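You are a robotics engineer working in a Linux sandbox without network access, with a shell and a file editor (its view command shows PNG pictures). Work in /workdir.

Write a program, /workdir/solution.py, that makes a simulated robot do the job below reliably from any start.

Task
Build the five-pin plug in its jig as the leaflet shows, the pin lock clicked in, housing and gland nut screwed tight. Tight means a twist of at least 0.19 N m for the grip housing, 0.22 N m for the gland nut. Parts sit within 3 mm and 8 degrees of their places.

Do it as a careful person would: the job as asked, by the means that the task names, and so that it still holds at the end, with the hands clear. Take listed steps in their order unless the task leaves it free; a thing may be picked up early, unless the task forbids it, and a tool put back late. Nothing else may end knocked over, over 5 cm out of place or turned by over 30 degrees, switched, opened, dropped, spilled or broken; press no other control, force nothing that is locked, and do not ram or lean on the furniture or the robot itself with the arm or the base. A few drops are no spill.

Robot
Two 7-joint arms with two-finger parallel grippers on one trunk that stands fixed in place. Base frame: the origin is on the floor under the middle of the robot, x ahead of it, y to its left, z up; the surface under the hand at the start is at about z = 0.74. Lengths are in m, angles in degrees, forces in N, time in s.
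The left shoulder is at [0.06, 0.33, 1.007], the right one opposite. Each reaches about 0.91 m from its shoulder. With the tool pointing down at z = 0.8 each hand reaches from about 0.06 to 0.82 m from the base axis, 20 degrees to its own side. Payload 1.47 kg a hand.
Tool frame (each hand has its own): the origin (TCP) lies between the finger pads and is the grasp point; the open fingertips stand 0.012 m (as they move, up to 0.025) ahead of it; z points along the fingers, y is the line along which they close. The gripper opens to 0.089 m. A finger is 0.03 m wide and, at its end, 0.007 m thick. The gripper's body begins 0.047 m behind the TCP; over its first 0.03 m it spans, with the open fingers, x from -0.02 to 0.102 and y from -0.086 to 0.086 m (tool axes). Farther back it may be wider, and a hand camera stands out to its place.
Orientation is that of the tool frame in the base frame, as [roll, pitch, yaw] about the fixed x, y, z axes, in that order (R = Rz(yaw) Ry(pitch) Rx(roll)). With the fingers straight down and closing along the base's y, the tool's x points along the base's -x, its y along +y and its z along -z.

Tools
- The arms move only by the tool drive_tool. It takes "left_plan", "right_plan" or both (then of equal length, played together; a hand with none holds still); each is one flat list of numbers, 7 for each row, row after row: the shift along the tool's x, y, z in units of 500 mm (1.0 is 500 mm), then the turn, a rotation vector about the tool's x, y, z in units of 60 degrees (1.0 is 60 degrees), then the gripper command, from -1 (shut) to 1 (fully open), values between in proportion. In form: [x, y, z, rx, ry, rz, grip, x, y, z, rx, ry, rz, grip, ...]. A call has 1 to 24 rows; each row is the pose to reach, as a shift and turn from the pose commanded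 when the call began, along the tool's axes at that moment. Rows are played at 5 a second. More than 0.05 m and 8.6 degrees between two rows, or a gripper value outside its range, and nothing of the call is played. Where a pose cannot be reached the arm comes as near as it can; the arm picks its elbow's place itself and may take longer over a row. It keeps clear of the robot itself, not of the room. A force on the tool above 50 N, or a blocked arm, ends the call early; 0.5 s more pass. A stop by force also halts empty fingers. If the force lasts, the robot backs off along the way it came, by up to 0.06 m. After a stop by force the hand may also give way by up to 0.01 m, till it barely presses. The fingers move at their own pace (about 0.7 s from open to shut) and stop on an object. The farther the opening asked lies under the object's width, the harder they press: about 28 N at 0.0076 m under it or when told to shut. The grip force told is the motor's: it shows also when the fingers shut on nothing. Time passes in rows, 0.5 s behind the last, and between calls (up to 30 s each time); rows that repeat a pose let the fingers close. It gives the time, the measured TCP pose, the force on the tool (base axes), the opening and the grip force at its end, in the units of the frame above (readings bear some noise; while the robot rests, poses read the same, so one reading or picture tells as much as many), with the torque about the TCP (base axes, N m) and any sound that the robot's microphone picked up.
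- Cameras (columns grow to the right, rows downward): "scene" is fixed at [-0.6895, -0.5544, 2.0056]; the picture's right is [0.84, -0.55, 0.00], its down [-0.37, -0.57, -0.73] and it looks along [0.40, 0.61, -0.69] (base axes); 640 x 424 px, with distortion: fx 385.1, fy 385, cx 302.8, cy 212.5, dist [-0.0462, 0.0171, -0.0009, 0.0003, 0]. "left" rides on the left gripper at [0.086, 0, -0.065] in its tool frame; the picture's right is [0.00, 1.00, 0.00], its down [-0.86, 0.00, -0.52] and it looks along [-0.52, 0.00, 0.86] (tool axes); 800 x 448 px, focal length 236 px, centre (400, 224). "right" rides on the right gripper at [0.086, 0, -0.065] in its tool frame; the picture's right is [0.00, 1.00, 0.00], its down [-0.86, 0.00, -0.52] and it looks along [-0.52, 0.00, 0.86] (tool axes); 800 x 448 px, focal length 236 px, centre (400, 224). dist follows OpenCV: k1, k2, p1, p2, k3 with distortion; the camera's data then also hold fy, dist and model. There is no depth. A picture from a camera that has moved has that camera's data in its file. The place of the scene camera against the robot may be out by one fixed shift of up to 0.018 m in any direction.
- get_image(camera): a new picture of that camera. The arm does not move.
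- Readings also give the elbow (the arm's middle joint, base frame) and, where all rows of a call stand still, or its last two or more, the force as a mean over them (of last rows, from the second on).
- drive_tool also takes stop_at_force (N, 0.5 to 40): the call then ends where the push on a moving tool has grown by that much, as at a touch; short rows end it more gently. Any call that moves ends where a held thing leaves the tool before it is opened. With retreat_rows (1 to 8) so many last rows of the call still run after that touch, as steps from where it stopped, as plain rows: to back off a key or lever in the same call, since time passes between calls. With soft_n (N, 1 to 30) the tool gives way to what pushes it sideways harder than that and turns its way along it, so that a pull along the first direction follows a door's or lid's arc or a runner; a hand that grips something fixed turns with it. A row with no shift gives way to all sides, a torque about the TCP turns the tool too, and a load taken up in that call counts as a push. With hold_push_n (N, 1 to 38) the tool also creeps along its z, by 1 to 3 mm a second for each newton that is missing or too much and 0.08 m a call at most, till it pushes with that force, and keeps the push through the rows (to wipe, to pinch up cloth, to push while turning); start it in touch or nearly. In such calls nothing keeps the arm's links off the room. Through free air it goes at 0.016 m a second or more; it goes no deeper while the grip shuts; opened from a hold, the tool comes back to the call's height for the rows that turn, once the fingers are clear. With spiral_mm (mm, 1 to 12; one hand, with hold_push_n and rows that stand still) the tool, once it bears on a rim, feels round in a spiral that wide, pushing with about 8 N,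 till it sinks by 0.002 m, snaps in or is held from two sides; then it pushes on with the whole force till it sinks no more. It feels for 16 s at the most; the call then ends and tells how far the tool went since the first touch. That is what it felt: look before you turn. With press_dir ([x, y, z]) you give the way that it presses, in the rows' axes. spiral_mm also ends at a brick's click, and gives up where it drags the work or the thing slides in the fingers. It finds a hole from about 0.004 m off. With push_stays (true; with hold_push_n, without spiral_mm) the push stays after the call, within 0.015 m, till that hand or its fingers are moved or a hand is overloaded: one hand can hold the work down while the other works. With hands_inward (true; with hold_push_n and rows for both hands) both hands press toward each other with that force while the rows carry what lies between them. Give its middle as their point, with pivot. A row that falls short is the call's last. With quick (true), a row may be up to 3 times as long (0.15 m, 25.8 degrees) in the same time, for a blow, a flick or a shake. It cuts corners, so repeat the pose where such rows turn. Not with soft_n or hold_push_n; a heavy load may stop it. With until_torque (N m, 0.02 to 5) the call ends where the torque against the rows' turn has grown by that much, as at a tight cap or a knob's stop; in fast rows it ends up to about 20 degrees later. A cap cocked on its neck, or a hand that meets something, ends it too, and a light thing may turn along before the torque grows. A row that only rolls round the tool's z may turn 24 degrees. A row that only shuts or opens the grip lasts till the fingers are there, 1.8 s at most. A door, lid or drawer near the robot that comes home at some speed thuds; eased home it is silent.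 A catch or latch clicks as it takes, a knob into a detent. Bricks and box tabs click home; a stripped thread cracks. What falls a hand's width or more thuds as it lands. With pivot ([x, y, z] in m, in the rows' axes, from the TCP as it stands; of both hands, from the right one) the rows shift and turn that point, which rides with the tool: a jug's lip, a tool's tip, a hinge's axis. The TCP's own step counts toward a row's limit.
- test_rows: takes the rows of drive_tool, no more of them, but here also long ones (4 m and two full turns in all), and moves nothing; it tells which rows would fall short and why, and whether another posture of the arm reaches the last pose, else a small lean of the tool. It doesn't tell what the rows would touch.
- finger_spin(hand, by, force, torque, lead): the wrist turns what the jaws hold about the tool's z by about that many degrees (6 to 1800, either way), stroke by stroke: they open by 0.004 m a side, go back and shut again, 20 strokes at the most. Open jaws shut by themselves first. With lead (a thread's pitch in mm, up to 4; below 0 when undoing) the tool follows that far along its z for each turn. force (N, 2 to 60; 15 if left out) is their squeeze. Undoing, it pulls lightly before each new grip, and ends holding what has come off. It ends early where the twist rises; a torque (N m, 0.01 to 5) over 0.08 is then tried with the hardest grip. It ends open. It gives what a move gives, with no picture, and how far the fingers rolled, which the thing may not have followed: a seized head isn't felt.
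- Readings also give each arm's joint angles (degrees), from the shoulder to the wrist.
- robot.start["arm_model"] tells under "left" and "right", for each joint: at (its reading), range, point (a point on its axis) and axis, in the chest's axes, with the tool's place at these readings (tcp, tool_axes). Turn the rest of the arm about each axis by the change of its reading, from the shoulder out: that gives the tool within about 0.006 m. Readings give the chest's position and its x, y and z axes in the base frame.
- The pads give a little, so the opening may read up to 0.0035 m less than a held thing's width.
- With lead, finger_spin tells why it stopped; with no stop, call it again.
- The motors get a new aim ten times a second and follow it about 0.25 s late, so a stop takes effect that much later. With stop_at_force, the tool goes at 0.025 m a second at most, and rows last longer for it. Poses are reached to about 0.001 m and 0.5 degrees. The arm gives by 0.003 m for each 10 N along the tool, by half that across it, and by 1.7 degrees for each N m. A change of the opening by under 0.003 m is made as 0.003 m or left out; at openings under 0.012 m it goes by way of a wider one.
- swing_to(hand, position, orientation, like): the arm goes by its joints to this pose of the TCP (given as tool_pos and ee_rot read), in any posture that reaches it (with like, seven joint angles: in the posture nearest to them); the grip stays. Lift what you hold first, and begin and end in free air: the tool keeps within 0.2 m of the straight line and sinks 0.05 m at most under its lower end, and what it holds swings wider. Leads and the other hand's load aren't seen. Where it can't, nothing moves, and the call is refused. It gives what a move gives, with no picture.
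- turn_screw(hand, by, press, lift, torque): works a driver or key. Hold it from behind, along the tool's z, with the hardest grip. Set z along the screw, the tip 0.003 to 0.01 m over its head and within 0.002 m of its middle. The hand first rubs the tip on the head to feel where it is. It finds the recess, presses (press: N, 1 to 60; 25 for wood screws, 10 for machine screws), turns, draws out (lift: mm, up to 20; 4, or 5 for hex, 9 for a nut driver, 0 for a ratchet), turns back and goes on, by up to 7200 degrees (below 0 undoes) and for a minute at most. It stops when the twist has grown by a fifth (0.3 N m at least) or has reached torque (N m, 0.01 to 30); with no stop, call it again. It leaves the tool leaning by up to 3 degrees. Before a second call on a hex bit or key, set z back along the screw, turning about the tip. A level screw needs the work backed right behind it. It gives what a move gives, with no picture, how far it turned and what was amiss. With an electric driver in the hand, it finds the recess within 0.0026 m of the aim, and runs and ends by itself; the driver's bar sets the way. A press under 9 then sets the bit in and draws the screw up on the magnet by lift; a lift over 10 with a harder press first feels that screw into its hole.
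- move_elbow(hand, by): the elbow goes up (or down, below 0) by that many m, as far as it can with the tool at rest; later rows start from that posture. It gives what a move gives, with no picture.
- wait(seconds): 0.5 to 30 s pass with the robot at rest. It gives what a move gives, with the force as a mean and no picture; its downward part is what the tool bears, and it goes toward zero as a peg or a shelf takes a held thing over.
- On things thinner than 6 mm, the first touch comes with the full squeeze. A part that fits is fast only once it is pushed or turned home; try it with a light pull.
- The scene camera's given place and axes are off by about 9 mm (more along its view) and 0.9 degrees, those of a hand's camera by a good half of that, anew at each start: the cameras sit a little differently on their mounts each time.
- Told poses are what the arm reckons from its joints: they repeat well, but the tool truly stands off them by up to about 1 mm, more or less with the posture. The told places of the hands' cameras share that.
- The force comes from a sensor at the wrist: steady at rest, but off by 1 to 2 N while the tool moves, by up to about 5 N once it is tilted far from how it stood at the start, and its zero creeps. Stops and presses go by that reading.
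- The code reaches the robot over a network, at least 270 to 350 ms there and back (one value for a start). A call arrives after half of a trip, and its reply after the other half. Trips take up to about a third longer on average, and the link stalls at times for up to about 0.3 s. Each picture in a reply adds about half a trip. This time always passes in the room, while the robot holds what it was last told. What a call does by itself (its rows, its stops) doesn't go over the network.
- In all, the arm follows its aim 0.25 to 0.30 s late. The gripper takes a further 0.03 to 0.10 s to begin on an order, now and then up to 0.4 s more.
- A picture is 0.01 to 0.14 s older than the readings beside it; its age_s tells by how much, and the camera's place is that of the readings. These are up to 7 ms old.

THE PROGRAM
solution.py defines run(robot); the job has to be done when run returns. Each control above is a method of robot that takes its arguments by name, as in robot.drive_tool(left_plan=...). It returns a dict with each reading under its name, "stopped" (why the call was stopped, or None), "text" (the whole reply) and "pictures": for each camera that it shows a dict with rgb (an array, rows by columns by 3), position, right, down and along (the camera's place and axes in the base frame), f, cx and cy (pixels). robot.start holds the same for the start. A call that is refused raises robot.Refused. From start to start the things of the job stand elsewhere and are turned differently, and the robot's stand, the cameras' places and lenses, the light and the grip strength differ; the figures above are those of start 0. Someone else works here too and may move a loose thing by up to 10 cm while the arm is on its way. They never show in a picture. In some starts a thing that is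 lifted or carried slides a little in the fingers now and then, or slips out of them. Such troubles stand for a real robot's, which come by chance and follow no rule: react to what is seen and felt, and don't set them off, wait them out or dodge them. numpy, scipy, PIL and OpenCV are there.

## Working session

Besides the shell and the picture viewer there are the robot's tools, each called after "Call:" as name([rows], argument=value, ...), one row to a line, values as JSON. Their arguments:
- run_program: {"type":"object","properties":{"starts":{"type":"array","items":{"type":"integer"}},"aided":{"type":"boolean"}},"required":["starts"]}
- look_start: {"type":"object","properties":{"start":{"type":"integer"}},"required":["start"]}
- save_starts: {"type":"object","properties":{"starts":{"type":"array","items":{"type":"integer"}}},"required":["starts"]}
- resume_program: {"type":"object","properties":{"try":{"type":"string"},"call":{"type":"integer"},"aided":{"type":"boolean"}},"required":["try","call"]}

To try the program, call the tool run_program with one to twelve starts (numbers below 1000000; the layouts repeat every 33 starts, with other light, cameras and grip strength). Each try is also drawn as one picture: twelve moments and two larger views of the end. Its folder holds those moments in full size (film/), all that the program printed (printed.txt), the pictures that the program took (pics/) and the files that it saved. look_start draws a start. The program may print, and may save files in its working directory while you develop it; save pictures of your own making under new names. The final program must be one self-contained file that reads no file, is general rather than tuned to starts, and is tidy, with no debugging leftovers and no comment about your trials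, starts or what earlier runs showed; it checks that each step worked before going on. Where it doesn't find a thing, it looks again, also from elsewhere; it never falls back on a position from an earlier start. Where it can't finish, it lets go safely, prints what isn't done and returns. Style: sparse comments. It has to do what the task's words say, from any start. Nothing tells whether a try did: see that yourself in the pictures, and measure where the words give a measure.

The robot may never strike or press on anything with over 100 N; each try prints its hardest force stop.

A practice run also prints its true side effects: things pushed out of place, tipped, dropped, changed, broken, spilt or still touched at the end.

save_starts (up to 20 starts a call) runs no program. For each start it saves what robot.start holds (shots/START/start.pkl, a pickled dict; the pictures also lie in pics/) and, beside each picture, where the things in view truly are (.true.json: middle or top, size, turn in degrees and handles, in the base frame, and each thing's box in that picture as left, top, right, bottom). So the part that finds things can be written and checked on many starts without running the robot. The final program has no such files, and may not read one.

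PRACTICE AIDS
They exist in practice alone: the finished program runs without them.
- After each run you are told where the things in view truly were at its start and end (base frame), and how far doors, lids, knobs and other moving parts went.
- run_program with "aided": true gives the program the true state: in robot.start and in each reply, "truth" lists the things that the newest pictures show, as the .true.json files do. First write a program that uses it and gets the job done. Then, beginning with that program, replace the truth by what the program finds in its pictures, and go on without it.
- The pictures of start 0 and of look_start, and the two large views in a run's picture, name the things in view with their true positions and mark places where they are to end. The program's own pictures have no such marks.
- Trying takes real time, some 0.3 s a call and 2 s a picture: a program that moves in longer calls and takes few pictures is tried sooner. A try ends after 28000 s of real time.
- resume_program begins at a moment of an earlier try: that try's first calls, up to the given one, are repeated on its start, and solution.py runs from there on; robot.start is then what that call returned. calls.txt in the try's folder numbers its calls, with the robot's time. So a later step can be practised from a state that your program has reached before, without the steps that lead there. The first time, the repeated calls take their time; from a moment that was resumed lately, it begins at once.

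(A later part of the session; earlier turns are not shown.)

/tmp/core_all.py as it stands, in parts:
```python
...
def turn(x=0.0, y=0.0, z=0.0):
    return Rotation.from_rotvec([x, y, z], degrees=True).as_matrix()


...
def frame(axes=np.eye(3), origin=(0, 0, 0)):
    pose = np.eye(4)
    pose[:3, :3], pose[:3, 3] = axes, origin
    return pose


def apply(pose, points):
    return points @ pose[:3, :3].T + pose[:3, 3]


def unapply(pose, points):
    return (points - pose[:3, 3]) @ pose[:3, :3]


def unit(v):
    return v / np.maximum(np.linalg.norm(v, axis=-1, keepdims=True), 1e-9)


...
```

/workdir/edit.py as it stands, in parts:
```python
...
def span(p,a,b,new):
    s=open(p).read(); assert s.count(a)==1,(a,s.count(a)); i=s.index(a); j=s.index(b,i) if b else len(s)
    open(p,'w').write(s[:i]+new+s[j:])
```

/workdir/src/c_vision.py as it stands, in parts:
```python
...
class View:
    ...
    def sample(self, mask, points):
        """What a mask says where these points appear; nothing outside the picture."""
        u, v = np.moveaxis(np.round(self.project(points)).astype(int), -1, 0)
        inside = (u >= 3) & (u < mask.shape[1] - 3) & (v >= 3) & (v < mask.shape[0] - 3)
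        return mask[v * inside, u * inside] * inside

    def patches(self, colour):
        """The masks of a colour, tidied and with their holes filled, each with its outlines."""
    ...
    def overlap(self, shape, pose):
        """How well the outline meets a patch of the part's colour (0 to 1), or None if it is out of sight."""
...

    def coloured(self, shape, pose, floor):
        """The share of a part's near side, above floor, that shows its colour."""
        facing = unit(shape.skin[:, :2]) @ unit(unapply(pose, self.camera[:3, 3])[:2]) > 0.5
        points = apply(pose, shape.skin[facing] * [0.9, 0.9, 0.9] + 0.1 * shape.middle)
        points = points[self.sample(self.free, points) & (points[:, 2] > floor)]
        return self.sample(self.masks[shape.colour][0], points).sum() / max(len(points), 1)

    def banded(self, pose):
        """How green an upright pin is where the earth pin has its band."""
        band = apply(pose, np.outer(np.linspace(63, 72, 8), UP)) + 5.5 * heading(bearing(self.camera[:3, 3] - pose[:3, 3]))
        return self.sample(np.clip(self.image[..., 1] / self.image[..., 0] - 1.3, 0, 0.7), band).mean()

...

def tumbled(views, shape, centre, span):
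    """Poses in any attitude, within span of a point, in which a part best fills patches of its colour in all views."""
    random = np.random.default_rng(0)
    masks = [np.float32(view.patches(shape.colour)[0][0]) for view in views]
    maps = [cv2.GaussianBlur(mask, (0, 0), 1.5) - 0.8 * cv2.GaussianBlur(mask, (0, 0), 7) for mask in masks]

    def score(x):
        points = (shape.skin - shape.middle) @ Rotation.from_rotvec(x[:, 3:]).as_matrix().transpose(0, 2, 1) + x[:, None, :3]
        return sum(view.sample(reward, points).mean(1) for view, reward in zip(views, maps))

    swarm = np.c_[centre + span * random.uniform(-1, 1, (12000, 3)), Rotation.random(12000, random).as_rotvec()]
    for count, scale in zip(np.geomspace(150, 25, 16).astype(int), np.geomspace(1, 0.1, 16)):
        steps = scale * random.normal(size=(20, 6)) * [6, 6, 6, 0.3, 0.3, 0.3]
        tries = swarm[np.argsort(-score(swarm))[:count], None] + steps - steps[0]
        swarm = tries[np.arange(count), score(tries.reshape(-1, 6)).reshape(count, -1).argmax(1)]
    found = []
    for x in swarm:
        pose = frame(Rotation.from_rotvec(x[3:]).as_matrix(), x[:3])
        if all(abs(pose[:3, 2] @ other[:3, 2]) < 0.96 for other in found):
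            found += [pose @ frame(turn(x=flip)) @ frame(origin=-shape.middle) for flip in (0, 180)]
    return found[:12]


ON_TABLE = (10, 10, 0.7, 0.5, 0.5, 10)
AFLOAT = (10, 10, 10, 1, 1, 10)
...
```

```bash
cd /workdir; sed -n 300,570p src/f_job.py
```

```text
        arm.travel(viewpoint(arm, self.bench, point, grasp.way[3] + np.array([-70, 70]), part, distance=100), self.bench, 5.0)
        views = [arm.look()]
        choice = self.inspect(views[0], part) and self.plan(part, [arm], aside)
        if not choice:
            return None
        seen = things[part]
        grasp, goal = choice
        arm.grip(opening_for(grasp.width))
        arm.travel(raised(grasp.way, HOVER), self.bench)
        views.append(arm.look())
        pose = frame(origin=onto_brass(views, [seen], 4)[0]) @ seen if racked else seen
        pose, _ = fit(views, shape, pose, (3, 3, 1, 0.7, 0.7, 3), (3, 2, 1.5), floor=TABLE + 40 * racked)
        if not racked and fit(views[1:], shape, pose, (0.01,) * 6, (1.5,))[1] < 0.25:
            return None
        way = grasp.way.copy()
        way[:3] += apply(pose, grasp.taken) - apply(seen, grasp.taken)
        way[3] += wrap(bearing(pose[:3, 2]) - bearing(seen[:3, 2])) if 30 < tilt_of(pose) < 150 else 0
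        arm.go(raised(way, HOVER), 0.8)
        if arm.feel(way, 6, 5) and arm.way[2] > way[2] + 3:
            raise Trouble(f'the fingers met something above the {part.name}')
        arm.grip(grasp.width - 10)
        if not arm.holds() or not -5.5 < arm.opening - grasp.width < 5:
            raise Trouble(f'the {part.name} was not gripped')
        held = np.linalg.inv(arm.pose) @ pose
        held[1, 3] -= apply(held, grasp.taken)[1]
        del things[part]
        arm.load = part, held
        arm.go(raised(way, HOVER if racked else 30), step=10)
        return arm, goal

    def in_hand(self, arm, view):
        """Follows the held part as it slides down, swivels or rolls between the pads."""
        part, held = arm.load
        pose, axes = view.tool @ held, tool_axes(arm.way[3])
        pads = apply(view.tool, UP * (fingertip(arm.opening) - 7))
        kept, share = fit([view], part.shape, pose, (0.3, 0.4, 0.5, 0.3, 0.4, 0.3), (1.5, 1.5), axes, pivot=pads)
        best = share + 0.12, kept
        keyed = part.key is not None and tilt_of(pose) < 20
        changes = [(drop, 0, 0) for drop in range(-4, 17, 4)] + [(0, 8, 0), (0, -8, 0)]
        for drop, swivel, twist in changes + [(0, 0, twist) for twist in (5, -5) if keyed]:
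            spin = turn(*axes @ [0, swivel, twist])
            start = frame(spin, pads - spin @ pads - drop * UP) @ pose
            slid, met = fit([view], part.shape, start, (0.3, 0.4, 4, 0.3, 4, 4 if keyed else 0.3), (5, 3, 2, 1.5), axes, pivot=pads)
            shift = slid[:3, 3] - pose[:3, 3]
            # Glints on a pin mimic small shifts, and things seldom slide upward.
            if not part.is_pin or abs(shift[2]) > 3 or abs(shift).max() > 7:
                best = max(best, (met - 0.12 * (shift[2] > 2), slid), key=first)
        arm.load = part, np.linalg.inv(view.tool) @ best[1]

    def put_down(self, arm, goals):
        part, shape = arm.load[0], arm.load[0].shape
        for goal in goals:
            way, cost = choose_place(arm, self.bench, part, arm.load[1], arm.opening, goal)
            if np.isfinite(cost):
                break
        else:
            raise Trouble(f'no room to put the {part.name} down')
        arm.travel(raised(way, 25), self.bench)
        self.in_hand(arm, arm.look())
        way = goal.way_near(arm.load[1], way)
        arm.go(raised(way, 15))
        arm.feel(raised(way, -8), 3)
        pose, tilt = arm.pose @ arm.load[1], min(shape.rests, key=lambda tilt: abs(tilt - goal.tilt))
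        arm.release(arm.opening + 12)
        self.bench.things[part] = shape.resting(apply(pose, shape.middle), tilt, bearing(pose[:3, 2] if tilt % 180 else pose[:3, 0]))
        self.set_down.add(part)
        arm.withdraw(45)

    # ---- putting in

    def settle(self, part, pose, arm):
        self.placed[part] = np.linalg.inv(arm.jig) @ pose
        self.bench.things[part] = self.bench.jig @ self.placed[part]

    def base_of(self, arm, part):
        return arm.jig if part.base is None else arm.jig @ self.placed[part.base]

    def line_up(self, arm, part, way):
        """Looks at the held part and its seat together; gives the way that brings the part home."""
        view = arm.look()
        self.in_hand(arm, view)
        view.hide(part.shape, view.tool @ arm.load[1])
        base = self.base_of(arm, part)
        shape, floor = (JIG, 0) if part.base is None else (part.base.shape, JIG_TOP + 2)
        seen, share = fit([view], shape, base, (0.7, 0.7, 0.3, 0.1, 0.1, 0.1), (2, 1.5), floor=floor)
        return part.goal(seen if share > 0.35 else base, part.home).way_near(arm.load[1], way)

    def insert(self, arm, part):
        """Lowers a part into its seat, trying around it while it stands on the rim, and lets go."""
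        way, cost = choose_place(arm, self.bench, part, arm.load[1], arm.opening, part.goal(self.base_of(arm, part), part.lowest))
        if not np.isfinite(cost):
            raise Trouble(f'the {part.name} cannot be put in with this grasp')
        arm.travel(raised(way, part.clear + 12 - part.lowest), self.bench)
        over, clear = part.entry + 3 - part.home, part.clear - part.home
        for offsets in search_pattern(part.step):
            aim = self.line_up(arm, part, way)
            depth, done = -3, part.slack
            if part.is_pin:
                depth = max(0, PIN_TOPS + 2.5 - apply(tool_frame(aim), hand_points(arm.opening))[:, 2].min())
                done = over - 14
            arm.go(raised(aim, clear + 5), 1.0)
            if part.clear == part.entry or not arm.feel(raised(aim, over + 1), 4, 5):
                for x, y, twist in offsets:
                    way = aim + ways_at(turn(z=aim[3]) @ [x, y, 0], 0 if part.key is None else twist)
                    arm.go(raised(way, over), 0.8)
                    arm.feel(raised(way, depth), 4, 2.5)
                    if done < arm.way[2] - aim[2] < over - 6:
                        arm.feel(raised(way, depth), 7, 2.5)
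                    if arm.way[2] - aim[2] < done:
                        arm.release(arm.opening + 10)
                        return arm.withdraw(25)
                    arm.go(raised(way, over), step=10)
            arm.go(raised(aim, clear + 12), step=10)
        raise Trouble(f'the {part.name} does not go in')

    def move(self, part, aside=False):
        """Takes a part into the plug or to a handier place; false if no hand can get at it."""
        choice = self.plan(part, self.arms, aside)
        if choice:
            arm, goal = self.pick(part, choice[0], aside) or (None, None)
            if goal:
                self.put_down(arm, [goal])
            elif arm:
                self.insert(arm, part)
        return bool(choice)

    def make_room(self, part):
        """Frees a hemmed-in part by taking a neighbour away, or else by pushing it into the open."""
        things = self.bench.things
        middle = apply(things[part], part.shape.middle)
        if not self.inspect(self.look_round(self.nearest(middle), middle, (0,), part)[0], part) or self.move(part):
            return
        gaps = {other: other.shape.distance(unapply(things[other], middle)) for other in LOOSE
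                if other in things and other is not part and other not in self.placed}
        near = {other: things.pop(other) for other in sorted(gaps, key=gaps.get) if gaps[other] < 110}
        to_blame = near and self.plan(part, self.arms, False)
        things.update(near)
        if to_blame and any(self.move(other, aside=True) for other in near):
            return
        on_table = apply(things[part], part.shape.skin)[:, 2].min() < TABLE + 4
        push = on_table and choose_push(self.arms, self.bench, part)
        if not push:
            raise Trouble(f'the {part.name} cannot be reached')
        arm, start, end = push
        self.use(arm).grip(0)
        arm.travel(raised(start, HOVER), self.bench, 0.8)
        del things[part]
        if arm.feel(start, 4, 5) and arm.way[2] > start[2] + 2:
            raise Trouble(f'the fingers met something beside the {part.name}')
        arm.feel(end, 8, 4)
        arm.line(arm.way + 0.15 * (start - end))
        arm.line(raised(arm.way, part.shape.height + 10), 15)

    def put_in(self, part):
        try:
            for _ in range(10):
                if part not in self.bench.things:
                    self.search(part)
                if part in self.placed:
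                    return
                if not self.move(part):
                    self.make_room(part)
            raise Trouble(f'the {part.name} could not be put in')
        except Exception:
            self.bench.things.pop(part, None)
            raise

    # ---- clicking and screwing

    def over_plug(self, part, z, opening, lift):
        """Brings the nearer hand over a part of the plug, as upright as its reach allows; gives the way down at z."""
        arm = self.use(self.main)
        arm.grip(opening)
        axis = (arm.jig @ self.placed[part])[:2, 3]
        yaw = bearing(np.r_[axis, 0] - arm.shoulder) + 180

        def upright(height):
            ways = arm.unwound(ways_at((*axis, height), yaw, -np.arange(0, 15, 0.5)))
            return ways[np.argmax(arm.strain(ways) <= 1)]

        arm.travel(upright(z + lift), self.bench, 0.8)
        return arm, upright(z)

    def click_lock(self):
        """Presses on the lock's stem with shut fingers till it is heard to snap in."""
        arm, way = self.over_plug(FRONT_SHELL, PIN_LOCK.home + LOCK.height + fingertip(0) - 8, 0, 28)
        if not arm.feel(way, 3):
            raise Trouble('the stem of the pin lock was not felt')
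        for force in (14, 20, 25, 30):
            if not self.link.snapped:
                arm.stay(6, hold_push_n=force)
        arm.go(raised(way, 28), 2.0, 15)
        if not self.link.snapped:
            raise Trouble('the pin lock did not click')

    def tighten(self, part, grip, lead, foot):
        """Screws a part down till it holds the twist; the fingertips take it at grip over its foot, which ends at foot."""
        shape = part.shape
        width = 2 * shape.radius_at(np.mean(shape.zone))
        arm, way = self.over_plug(part, part.home + grip + fingertip(width), width + 18, shape.height - grip + 12)
        if arm.feel(way, 6, 5):
            raise Trouble(f'the fingers met something beside the {part.name}')
        tight = any(arm.spin(720, lead, TWIST) for _ in range(3))
        arm.withdraw(10)
        pose = arm.jig @ self.placed[part]
        pose[2, 3] = foot
        views = self.look_round(arm, apply(pose, UP * (shape.height - 10)), skip=part)
        pose, share = fit(views, shape, pose, (2, 2, 3, 0.3, 0.3, 0.1))
        if not tight or share < 0.3 or abs(pose[2, 3] - foot) > 2.5:
            raise Trouble(f'the {part.name} is not screwed down tight')
        self.settle(part, pose, arm)

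    # ---- the leaflet's steps

    def steps(self):
        def putting_in(*parts):
            return [(f'putting in the {part.name}', partial(self.put_in, part)) for part in parts]

        return [('finding the things', self.get_ready), ('finding the pins', self.sort_pins),
                *putting_in(FRONT_SHELL, *PINS, PIN_LOCK), ('clicking the pin lock in', self.click_lock),
                *putting_in(GRIP_HOUSING),
                ('tightening the grip housing', partial(self.tighten, GRIP_HOUSING, 52, 4, NECK - HOUSING.height)),
                *putting_in(CORD_SEAL, CLAMP_RING, GLAND_NUT),
                ('tightening the gland nut', partial(self.tighten, GLAND_NUT, 6, 3, NECK - 14))]

    def recover(self):
        """Lifts the hands clear after a mishap and puts down what they still hold."""
        for arm in self.arms:
            if arm.load is None and arm.holds():
                arm.release(arm.opening + 10)
            if not arm.parked:
                arm.line(raised(arm.way, max(40, TABLE + 140 - arm.way[2])), 15)
            if arm.load:
                part = arm.load[0]
                tilts = sorted(part.shape.rests + part.shape.leans, key=lambda tilt: abs(tilt - tilt_of(arm.pose @ arm.load[1])))
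                self.put_down(arm, map(first, self.resting_goals(part.shape, arm.way[:3], tilts)))

    def attempt(self, name, step):
        for failures in range(6):
            try:
                if failures:
                    self.recover()
                step()
                return True
            except Exception as trouble:
                print(f'While {name}: {trouble}')
        return False

    def run(self):
        steps = self.steps()
        while steps and self.attempt(*steps[0]):
            steps.pop(0)
        if steps:
            print('Not done:', ', '.join(name for name, _ in steps))
            with suppress(Trouble):
                self.recover()
        for arm in self.arms:
            with suppress(Trouble):
                arm.park(self.bench)


def run(robot):
    Job(robot).run()
```

```bash
cd /workdir; cat t11.py; echo ------; cat t9.py; echo ------; cat lab.py; echo ------; cat devrun.py; echo -----; cat exp3.py exp4.py; cat ev.sh ev2.sh lg.sh edit.py
```

```text
from lab import *
C=pickle.load(open('v/tumbled.pkl','rb'))
def mk(d): v=View.__new__(View); v.__dict__=d; return v
def tumbled(views, shape, centre, span, seed=0):
    random = np.random.default_rng(seed)

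    def pose_of(x):
        return frame(Rotation.from_rotvec(x[3:]).as_matrix(), x[:3]) @ frame(origin=-shape.middle)

    def overlap(pose):
        return sum(view.overlap(shape, pose) or 0 for view in views) / len(views)

    places = centre + span * random.uniform(-1, 1, (30000, 3))
    depths = [cv2.distanceTransform(np.uint8(view.patches(shape.colour)[0][0]), cv2.DIST_L2, 3) for view in views]
    places = places[np.argsort(-np.min([view.sample(depth, places) for view, depth in zip(views, depths)], axis=0))[:500]]
    swarm = [(overlap(pose_of(x)), x) for x in np.c_[places, Rotation.random(500, random).as_rotvec()]]
    swarm = sorted(swarm, key=first)[-24:]
    for scale in np.geomspace(1, 0.15, 70):
        tries = [x + scale * random.normal(size=6) * [5, 5, 5, 0.25, 0.25, 0.25] for _, x in swarm]
        swarm = [max(row, (overlap(pose_of(x)), x), key=first) for row, x in zip(swarm, tries)]
    return [pose_of(x) @ frame(turn(x=flip), flip / 90 * shape.middle) for _, x in sorted(swarm, key=first)[-12:] for flip in (0, 180)]
for run,name,vs,t,home in C:
    views=[mk(d) for d in vs]; shape=NAMES[name]; t0=time.time()
    c=np.r_[home[:2,3],(774 if shape is SHELL else 834)+shape.radius]; span=np.array([55,55,30])
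    if shape is PIN and t['centre'][2]<0.8: c=np.r_[home[:2,3],760]; span=np.array([90,90,20])
    res=[]
    for st in tumbled(views,shape,c,span):
        p,s=fit(views,shape,st,(4,4,4,8,8,8),(6,4,3,2,1.5))
        res.append((s,min(v.overlap(shape,p) or 0 for v in views),p))
    res.sort(key=lambda r:-r[0]-r[1])
    print(run,name,t['tilt'],' | '.join(f"{s:.2f} {o:.2f} t{tilt_of(p):.0f} d{bearing(p[:3,2]):.0f} {np.abs(apply(p,shape.middle)-np.array(t['centre'])*1e3).max():.0f}" for s,o,p in res[:4]),round(time.time()-t0))
------
from lab import *
ORDER=[FRONT_SHELL,*PINS,PIN_LOCK,GRIP_HOUSING,CORD_SEAL,CLAMP_RING,GLAND_NUT]
def tumb(views,part,home):
    shape=part.shape; t=time.time(); c=apply(home,shape.middle); c[2]=part.entry+shape.radius
    res=[]
    for st in tumbled(views,shape,c,np.array([55,55,30])):
        p,s=fit(views,shape,st,(4,4,4,8,8,8),(6,4,3,2,1.5))
        ov=[v.overlap(shape,p) or 0 for v in views]
        res.append((s+min(ov),s,min(ov),min(v.coloured(shape,p,0) for v in views),p))
    return max(res,key=first),time.time()-t
if __name__=='__main__':
  for run,i in (('028_start0',25),('028_start5',26)):
    V=Log(run); k,_,_,home=V[i].on_plug; (m,s,o,c,p),t=tumb([V[i-1],V[i]],ORDER[k],home)
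    print(run,np.round([s,o,c],2),apply(p,SHELL.middle),round(tilt_of(p)),round(bearing(p[:3,2])),round(t,1))
  for run in sys.argv[1:]:
    V=Log(run)
    for i,e in enumerate(V.E):
        if 'on_plug' in e:
            k,r,pl,home=e['on_plug']; out=''
            for kk in [k]+([k+1] if pl and k<10 else []):
                P=ORDER[kk]; (m,s,o,c,p),t=tumb([V[i-1],V[i]],P,home)
                out+=f"   {P.name[:9]:9} {'PRES' if kk==k and r else 'abs '} {s:.2f} {o:.2f} {c:.2f} z{apply(p,P.shape.middle)[2]:.0f} t{tilt_of(p):3.0f}"
            print(out)
------
import sys,glob,pickle,types,json,time
sys.path.insert(0,'/workdir')
src=''.join(open(f).read() for f in sorted(glob.glob('/workdir/src/[a-z]_*.py')))
open('/tmp/core_all.py','w').write(src)
exec(compile(src,'/tmp/core_all.py','exec'))
from mont import mont
np.set_printoptions(precision=2,suppress=True,linewidth=200)
CN=Rotation.from_matrix(np.array([[0,1,0],[-0.8558,0,-0.5173],[-0.5173,0,0.8558]]).T).as_matrix()
M0=frame(CN,[86,0,-64.1])
NAMES={'front shell':SHELL,'pin lock':LOCK,'grip housing':HOUSING,'cord seal':SEAL,'clamp ring':RING,'gland nut':NUT,'brass pin':PIN,'green-banded earth pin':EARTH}
def true_pose(t):
    s=NAMES[t['name']]; c=np.array(t['centre'])*1e3
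    R=turn(z=t['yaw'])@turn(y=t['tilt']) if t['tilt']>20 else turn(z=t['yaw']-90)
    if s is SHELL and t['tilt']<20: c=c-2*R[:,0]
    return frame(R,c-R@s.middle)
def load(path):
    D=pickle.load(open(path+'/log.pkl','rb'))
    arms={h:types.SimpleNamespace(mount=M0.copy(),gain=np.ones(3,np.float32),side=h) for h in('left','right')}
    V=[]
    for e in D['log']:
        p=e['pic']; h=e['side']
        C=Rotation.from_matrix(np.array([p['right'],p['down'],p['along']]).T).as_matrix()
        tool=frame(C,np.array(p['position'])*1e3)@np.linalg.inv(M0)
        v=View(arms[h],p,tool,e['state'][h+'_width']*1e3); v.tag=e['tag']; v.truth=e['truth']; v.rgb=p['rgb']; v.state=e['state']; V.append(v)
    return V
def truths(V):
    T={}
    for v in V:
        for t in v.truth or []:
            if t['name']!='brass pin': T[t['name']]=t
    return T
def labels(v):
    im=np.full(v.rgb.shape,90,np.uint8)
    for k,c in (('teal',(110,110,0)),('white',(255,255,255)),('dark',(0,0,0)),('red',(0,0,255)),('brass',(0,220,255))): im[v.masks[k]]=c
    im[~v.free]=im[~v.free]//2+np.uint8([100,0,100])
    return im
def overlay(v,shape,pose,size=400,floor=0,margin=10,meas=False):
    P,px,n,s=v.measure(shape,pose,1.5,floor); uv=v.project(apply(pose,P))
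    al=v.project(apply(pose,shape.rings)).reshape(-1,2); al=np.vstack([al,uv])
    lo,hi=al.min(0)-margin,al.max(0)+margin; c=(lo+hi)/2; k=size/max(hi-lo)
    A=np.array([[k,0,size/2-k*c[0]],[0,k,size/2-k*c[1]]])
    im=cv2.warpAffine(v.rgb[:,:,::-1].copy(),A,(size,size),flags=cv2.INTER_CUBIC); im=(255*(im/255.)**0.7).astype(np.uint8)
    e=((uv-px)*n).sum(1)
    for p,ok in zip(uv,(s>4)&(abs(e)<0.8)): cv2.circle(im,tuple(np.round((A@np.r_[p,1])*16).astype(int)),16,(255,80,0) if ok and shape.colour in('white','brass') else (0,255,255) if ok else (255,0,255),-1,cv2.LINE_AA,4)
    return im[::-1,::-1].copy()
def calib(views,jig):
    seeds=[];use=[]
    for v in views:
        g=locate([v],JIG,jig[:3,3])
        if g and g[0][0]>0.5:
            p,q=fit([v],JIG,frame(jig[:3,:3],g[0][1][:3,3]),reaches=(6,4,3,2))
            if q>0.4: seeds.append(p); use.append(v)
    p,q=fit(use,JIG,jig,seeds=seeds,reaches=(2,2,1.5))
    return p,q,len(use)
def crop(v,p,r=45,size=400):
    p=np.array(p,float); c=v.project(p); d=np.linalg.norm(v.camera[:3,3]-p); k=size/(2*r*v.focal/d)
    A=np.array([[k,0,size/2-k*c[0]],[0,k,size/2-k*c[1]]])
    im=cv2.warpAffine(v.rgb[:,:,::-1].copy(),A,(size,size),flags=cv2.INTER_CUBIC); return (255*(im/255.)**0.6).astype(np.uint8)[::-1,::-1]
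def sheet(ims,cols,name='v/m.png'):
    ims=list(ims)+[0*ims[0]]*(-len(ims)%cols)
    cv2.imwrite(name,np.vstack([np.hstack(ims[i:i+cols]) for i in range(0,len(ims),cols)]))
def loadm(path):
    V=load(path); D=pickle.load(open(path+'/log.pkl','rb'))
    for v,e in zip(V,D['log']):
        v.arm.mount=e['mount']@np.linalg.inv(Arm_told)@Arm_told; v.tool=v.tool@M0@np.linalg.inv(Arm_told); v.tool[:3,3]+=e['offset']; v.renew(); v.fits=e.get('fits',[]); v.on_plug=e.get('on_plug')
    return V
Arm_told=frame(turn(y=-31.15) @ turn(z=90), (86, 0, -64.1))
def loadp(path):
    """views from the pics of a plain run, calibrated anew"""
    from PIL import Image
    arms={h:types.SimpleNamespace(mount=Arm_told.copy(),gain=np.ones(3,np.float32),side=h) for h in('left','right')}; V={}
    for f in sorted(glob.glob(path+'/pics/*.json')):
        n,h=f.split('/')[-1][:-5].split('_')
        if n=='000' or h=='scene': continue
        p=json.load(open(f)); p['rgb']=np.array(Image.open(f[:-4]+'png').convert('RGB'))
        C=Rotation.from_matrix(np.array([p['right'],p['down'],p['along']]).T).as_matrix()
        v=View(arms[h],p,frame(C,np.array(p['position'])*1e3)@np.linalg.inv(Arm_told),70); v.rgb=p['rgb']; V[int(n)]=v
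    return V
class Log:
    """lazy views of a dev run"""
    def __init__(s,run):
        s.E=pickle.load(open(f'/workdir/runs/{run}/log.pkl','rb'))['log']; s.c={}
        s.arms={h:types.SimpleNamespace(mount=None,gain=np.ones(3,np.float32),side=h) for h in('left','right')}
    def __len__(s): return len(s.E)
    def __getitem__(s,i):
        if i not in s.c:
            e=s.E[i]; p=e['pic']; a=s.arms[e['side']]; a.mount=e['mount']
            C=Rotation.from_matrix(np.array([p['right'],p['down'],p['along']]).T).as_matrix()
            tool=frame(C,np.array(p['position'])*1e3)@np.linalg.inv(Arm_told); tool[:3,3]+=e['offset']
            v=View(a,p,tool,e['state'][e['side']+'_width']*1e3); v.tag,v.truth,v.rgb,v.fits,v.on_plug=e['tag'],e['truth'],p['rgb'],e.get('fits',[]),e.get('on_plug')
            if len(s.c)>25: s.c.pop(next(iter(s.c)))
            s.c[i]=v
        return s.c[i]
    def near(s,p,lo,hi,n=2):
        c=sorted((np.linalg.norm(np.array(e['pic']['position'])*1e3-p),i) for i,e in enumerate(s.E) if lo<=i<hi)
        return [i for _,i in c[:n+6] if s[i].sample(s[i].free,np.array([p]))[0]][:n]
------
"""dev wrapper: runs the core with logging"""
import sys,time,traceback,pickle
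sys.path.insert(0,'/workdir')
import lab
from lab import *
from hook import Spy
LOG=open('dev.txt','w',buffering=1)
quiet=None
ORDER=[FRONT_SHELL,*PINS,PIN_LOCK,GRIP_HOUSING,CORD_SEAL,CLAMP_RING,GLAND_NUT]
def log(*a): print(*a,file=LOG)
def run(robot,patch=None):
    spy=Spy(robot); job=Job(spy)
    def tnow(): return spy.last['time']
    def pr(*a):
        log('!!!',*a)
        if sys.exc_info()[0] not in (None,Trouble): log(traceback.format_exc()); print(traceback.format_exc()[-150:]); raise SystemExit
    lab.print=pr
    def truth_err(shape,pose):
        tr=spy.log[-1]['truth'] if spy.log else None
        if not tr: return ''
        c=[(np.linalg.norm(apply(true_pose(t),shape.middle)-apply(pose,shape.middle)),t) for t in tr if t['name']==shape.name.replace('earth','green-banded earth')]
        if not c: return 'no truth'
        t=min(c,key=first)[1]; tp=true_pose(t)
        k=wrap(bearing(pose[:3,0])-bearing(tp[:3,0])) if shape.holes and t['tilt']<20 else wrap(bearing(pose[:3,2])-t['yaw']) if 30<t['tilt']<150 else 0
        return f"err{np.round(apply(pose,shape.middle)-apply(tp,shape.middle),1)} key{k:.1f} truetilt {t['tilt']}"
    oc=Link.call
    def call(s,control,**kw):
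        r=oc(s,control,**kw)
        if control!='get_image':
            h=kw.get('hand') or ('left' if 'left_plan' in kw else 'right')
            opts={k:v for k,v in kw.items() if not k.endswith('_plan') and k not in('hand','position','orientation','like')}
            extra={k:v for k,v in r.items() if not k.startswith(('left','right','chest','stopped')) and k not in('text','time','truth','pictures','stopped')}
            a=job.arms[h=='right']
            log(f"      . t{r['time']} {h[0]} {control[:5]} n{len(kw.get(h+'_plan',[]))//7} {opts or ''} {np.round(a.way,1)} F{r[h+'_force']} Mz{r[h+'_moment'][2]} w{a.opening:.1f} g{r[h+'_grip_force']} q{','.join(str(round(x)) for x in r[h+'_joint angles'])} {extra or ''} {(r['stopped'] or '').replace('the force on the tool changed by as much as was asked','TOUCH')[:110]}")
        return r
    Link.call=call
    of=lab.fit
    def fit_(views,shape,pose,*a,**kw):
        p,s=of(views,shape,pose,*a,**kw)
        if quiet is not None: quiet.append(s)
        else: log(f"    fit {shape.name} v{len(views)} #{len(spy.log)-1} share {s:.2f} at {np.round(p[:3,3],1)} moved {np.round(apply(p,shape.middle)-apply(pose,shape.middle),1)} tilt {tilt_of(p):.1f} x{bearing(p[:3,0]):.1f}",truth_err(shape,p) if shape.name in NAMES or shape is EARTH else '')
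        spy.log[-1].setdefault('fits',[]).append((shape.name,p,s,views[-1].camera,len(views)))
        return p,s
    lab.fit=fit_
    def trace(cls,name,show=lambda *a,**k:''):
        f=getattr(cls,name)
        def g(s,*a,**k):
            log(f"  > t{tnow()} {name} {show(s,*a,**k)}"); spy.tag=name
            return f(s,*a,**k)
        setattr(cls,name,g)
    for n in ('survey','calibrate','click_lock','tighten','sort_pins','recover','make_room'): trace(Job,n)
    trace(Job,'pick',lambda s,p,*a:f"{p.name} {np.round(s.bench.things[p][:3,3])} tilt {tilt_of(s.bench.things[p]):.0f}")
    trace(Job,'put_down',lambda s,arm,goals:f"{arm.load[0].name}")
    trace(Job,'put_in',lambda s,p:f"=========== {p.name}")
    trace(Job,'insert',lambda s,arm,p:p.name); trace(Job,'on_plug',lambda s,p:p.name)
    op=Job.on_plug
    def op_(s,p):
        r=op(s,p); spy.log[-1]['on_plug']=(ORDER.index(p),r,p in s.placed,p.seated(s.base_of(s.main,p)))
        log('  > ONPLUG',p.name,r,'placed' if p in s.placed else 'NOT PLACED'); return r
    Job.on_plug=op_
    oc2=View.coloured
    def col(s,*a):
        r=oc2(s,*a); log(f'    colour {r:.2f}'); return r
    View.coloured=col
    ob=lab.onto_brass
    def ob_(v,p,span):
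        r=ob(v,p,span); log('    brass',len(v),len(p),r[0][:2],round(float(r[1]),2)); return r
    lab.onto_brass=ob_
    osm=lab.solve_mount
    def sm(t,sights,jig):
        m,j=osm(t,sights,jig); log('  > MOUNT',len(sights),(np.linalg.inv(t)@m)[:3,3],rotation_of((np.linalg.inv(t)@m)[:3,:3]),j[:3,3],round(bearing(j[:3,0]),2)); return m,j
    lab.solve_mount=sm
    oi=Job.in_hand
    def ih(s,arm,view):
        shape=arm.load[0].shape; before=truth_err(shape,view.tool@arm.load[1]); h0=arm.load[1]
        global quiet
        quiet=[]; r=oi(s,arm,view); sh,quiet=quiet,None
        r=bool(np.linalg.norm(apply(arm.load[1],shape.middle)-apply(h0,shape.middle))>1.5)
        log(f"  > INHAND {shape.name} slid={r} before {before}",f"after {truth_err(shape,view.tool@arm.load[1])} d{np.round(apply(arm.load[1],shape.middle)-apply(h0,shape.middle),1)} r{rotation_of(arm.load[1][:3,:3]@h0[:3,:3].T)[1]:.1f} shares {sh[0]:.2f} {max(sh[1:]):.2f}")
        return r
    Job.in_hand=ih
    og=lab.choose_grasp
    def cg(arms,bench,p,pose,goal,*a,**k):
        t=time.time(); g=og(arms,bench,p,pose,goal,*a,**k)
        if g: log(f"    grasp {p.name}:",g and (g.arm.side,np.round(g.way,1),round(g.cost,1),np.round(goal.foot),goal.tilt),f'{time.time()-t:.1f}s')
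        return g
    lab.choose_grasp=cg
    if patch: patch(job,spy,log)
    t0=time.time()
    try: job.run()
    except SystemExit: pass
    except Exception: log(traceback.format_exc()); print(traceback.format_exc()[-200:])
    for a in job.arms:
        d=np.linalg.inv(a.told_mount)@a.mount; log('mount',a.side,d[:3,3],Rotation.from_matrix(d[:3,:3]).as_rotvec(degrees=True),np.median(a.offsets[:12],axis=0) if a.offsets else '')
    log('real',round(time.time()-t0))
    for e in spy.log: e['mount']=job.arms[e['side']=='right'].mount; e['offset']=np.median(job.arms[e['side']=='right'].offsets[:12] or [np.zeros(3)],axis=0)
    spy.save()
-----
"""fault injection: every part is let go once in its first carry"""
from devrun import *
import devrun,os
def patch(job,spy,log):
    rng=np.random.default_rng(); due={}; clock={}; pending=[]
    oc=Link.call
    def call(s,control,**kw):
        for a in job.arms:
            k=a.side+'_plan'
            if k in kw and a.load and 'stop_at_force' not in kw:
                p=a.load[0]; rows=np.array(kw[k]).reshape(-1,7)
                if p not in due: due[p]=rng.uniform(1.2,6); clock[p]=0
                i=int((due[p]-clock[p])/0.2); clock[p]+=0.2*len(rows)+1.0
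                if i<len(rows):
                    i=max(i,0); rows=np.vstack([rows,rows[-1:],rows[-1:]])[:i+2]; rows[i:,6]=min(1,(a.opening+9)/44.35-1); kw[k]=list(map(float,rows.ravel())); due[p]=1e9
                    r=oc(s,control,**kw); log('!!! INJECT',p.name,np.round(a.way[:3]-job.bench.jig[:3,3])); pending[:]=[p]; return r
        r=oc(s,control,**kw)
        if control=='get_image' and pending:
            p=pending[0]
            for t in r.get('truth') or []:
                if t['name']==p.name.replace('earth','green-banded earth'):
                    c=np.array(t['centre'])*1e3-job.bench.jig[:3,3]
                    if p in PINS[1:] and t['tilt']<3 and (abs(c[2]-43)<2 or abs(c[2]-57)<2): continue
                    log('!!! LANDED',p.name,np.round(c),'tilt',t['tilt'],'yaw',t['yaw'],f'#{len(spy.log)-1}'); pending.clear(); break
        return r
    Link.call=call
    oa=Job.attempt
    def attempt(s,name,step):
        ok=oa(s,name,step)
        if not ok: log('!!! GAVE UP',name)
        if not ok and 'pin' in name and 'lock' not in name:
            with suppress(Trouble): s.recover()
            return True
        return ok
    Job.attempt=attempt
def run(robot): devrun.run(robot,patch)
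"""fault injection near the seat"""
from devrun import *
import devrun,os
def patch(job,spy,log):
    rng=np.random.default_rng(); due={}; clock={}; pending=[]
    oc=Link.call
    def call(s,control,**kw):
        for a in job.arms:
            k=a.side+'_plan'
            if k in kw and a.load and 'stop_at_force' not in kw:
                p=a.load[0]; rows=np.array(kw[k]).reshape(-1,7)
                if p not in due: due[p]=rng.uniform(0,45) if p not in PINS[2:] else -1
                d=np.hypot(*(apply(a.aim,rows[:,:3]*500)-job.bench.jig[:3,3])[:,:2].T)
                i=int(np.argmax(d<due[p])) if (d<due[p]).any() and spy.tag=='insert' else 99
                if i<len(rows):
                    i=max(i,0); rows=np.vstack([rows,rows[-1:],rows[-1:]])[:i+2]; rows[i:,6]=min(1,(a.opening+9)/44.35-1); kw[k]=list(map(float,rows.ravel())); due[p]=-1
                    r=oc(s,control,**kw); log('!!! INJECT',p.name,np.round(a.way[:3]-job.bench.jig[:3,3])); pending[:]=[p]; return r
        r=oc(s,control,**kw)
        if control=='get_image' and pending:
            p=pending[0]
            for t in r.get('truth') or []:
                if t['name']==p.name.replace('earth','green-banded earth'):
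                    c=np.array(t['centre'])*1e3-job.bench.jig[:3,3]
                    if p in PINS[1:] and t['tilt']<3 and (abs(c[2]-43)<2 or abs(c[2]-57)<2): continue
                    log('!!! LANDED',p.name,np.round(c),'tilt',t['tilt'],'yaw',t['yaw'],f'#{len(spy.log)-1}'); pending.clear(); break
        return r
    Link.call=call
    oa=Job.attempt
    def attempt(s,name,step):
        ok=oa(s,name,step)
        if not ok: log('!!! GAVE UP',name)
        if not ok and 'pin' in name and 'lock' not in name:
            with suppress(Trouble): s.recover()
            return True
        return ok
    Job.attempt=attempt
def run(robot): devrun.run(robot,patch)
#!/bin/bash
# events of runs
for r in runs/$1*; do echo "== $r $(grep -c TOUCH $r/dev.txt) touches; picks $(grep -c '> t.* pick' $r/dev.txt); $(tail -1 $r/dev.txt)"; grep -E "slid=True|!!!|Error|Trouble|NOT PLACED|> t.* survey|heard" $r/dev.txt | sed 's/ key0.0//g; s/truetilt/tt/g; s/ q[-0-9,]*//' | grep -v "hold_push.*snap" | tr -s ' ' | cut -c1-200 | head -${2:-14}; done
#!/bin/bash
for r in runs/$1*; do echo "== $r $(tail -1 $r/dev.txt)"; grep -E "!!!|Error" $r/dev.txt | grep -v "slipped out" | sed 's/!!! //; s/While putting in the [a-z ]*: /> /' | tr -s ' ' | uniq -c | sed 's/^ *1 //; s/^ *//' | tr '\n' ';' | sed 's/;INJECT/\nINJECT/g; s/LANDED [a-z ]*/→/g; s/INJECT //g' | cut -c1-260; echo; done
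#!/bin/bash
# lg.sh run from-pattern nlines [grep-v pattern]
awk -v p="$2" '$0~p{f=1} f' runs/$1/dev.txt | sed 's/ q[-0-9,]*//; s/stopped in row [0-9]* ([a-z]* hand): //; s/; the commanded.*//; s/.stop_at_force.: /saf/; s/ key0.0//; s/np.float64//' | tr -s ' ' | grep -v -E "${4:-^$}" | cut -c1-190 | head -$3
def sub(p,*pairs):
    s=open(p).read()
    for a,b in pairs:
        assert s.count(a)==1,(p,a,s.count(a))
        s=s.replace(a,b)
    open(p,'w').write(s)
def span(p,a,b,new):
    s=open(p).read(); assert s.count(a)==1,(a,s.count(a)); i=s.index(a); j=s.index(b,i) if b else len(s)
    open(p,'w').write(s[:i]+new+s[j:])
```

```bash
cd /workdir; cp -r src v/src_ctx5; cat > /tmp/e1.py <<'EOF'
from edit import *
span('src/c_vision.py','    def coloured(self','    def banded(', '''    def coloured(self, shape, pose, floor):
        """The share of a part's near side or of its top, whichever is less, that shows its colour above floor."""
        points = apply(pose, 0.9 * shape.skin + 0.1 * shape.middle)
        near = unit(shape.skin[:, :2]) @ unit(unapply(pose, self.camera[:3, 3])[:2]) > 0.5
        top = points[:, 2] > points[:, 2].max() - 3
        shown = self.sample(self.free, points) & (points[:, 2] > floor)
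        matches = self.sample(self.masks[shape.colour][0], points) & shown
        return min(matches[side].sum() / max(shown[side].sum(), 1) for side in (near, top))

''')
span('src/c_vision.py','def tumbled(','ON_TABLE =','''def tumbled(views, shape, centre, span):
    """Poses in any attitude, within span of a point, in which a part best fills patches of its colour in all views."""
    random = np.random.default_rng(0)

    def pose_of(x, flip=0):
        return frame(Rotation.from_rotvec(x[3:]).as_matrix() @ turn(x=flip), x[:3]) @ frame(origin=-shape.middle)

    def scored(x):
        return sum(view.overlap(shape, pose_of(x)) or 0 for view in views), x

    places = centre + span * random.uniform(-1, 1, (30000, 3))
    depths = [view.sample(cv2.distanceTransform(np.uint8(view.patches(shape.colour)[0][0]), cv2.DIST_L2, 3), places)
              for view in views]
    places = places[np.argsort(-np.min(depths, axis=0))[:500]]
    swarm = sorted(map(scored, np.c_[places, Rotation.random(500, random).as_rotvec()]), key=first)[-24:]
    for scale in np.geomspace(1, 0.15, 70):
        steps = scale * random.normal(size=(24, 6)) * [5, 5, 5, 0.25, 0.25, 0.25]
        swarm = [max(row, scored(row[1] + step), key=first) for row, step in zip(swarm, steps)]
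    return [pose_of(x, flip) for _, x in sorted(swarm, key=first)[-12:] for flip in (0, 180)]


''')
EOF
python /tmp/e1.py 2>&1 || PYTHONPATH=. python /tmp/e1.py; ls runs | tail -40; du -sh runs; df -h /workdir | tail -1
```

```text
022_start0
022_start1
022_start3
022_start4
023_start0
023_start1
023_start4
023_start5
023_start6
023_start7
024_start1
024_start5
024_start6
024_start8
025_start1
025_start15
025_start5
025_start6
025_start8
025_start9
026_start45
026_start63
027_start15
027_start2
027_start24
027_start6
027_start63
027_start7
028_start0
028_start1
028_start5
028_start8
029_start11
029_start12
029_start16
029_start17
030_start16
030_start17
030_start18
030_start19
6.9G	runs
/dev/vda        252G  8.7G   73G  11% /
```

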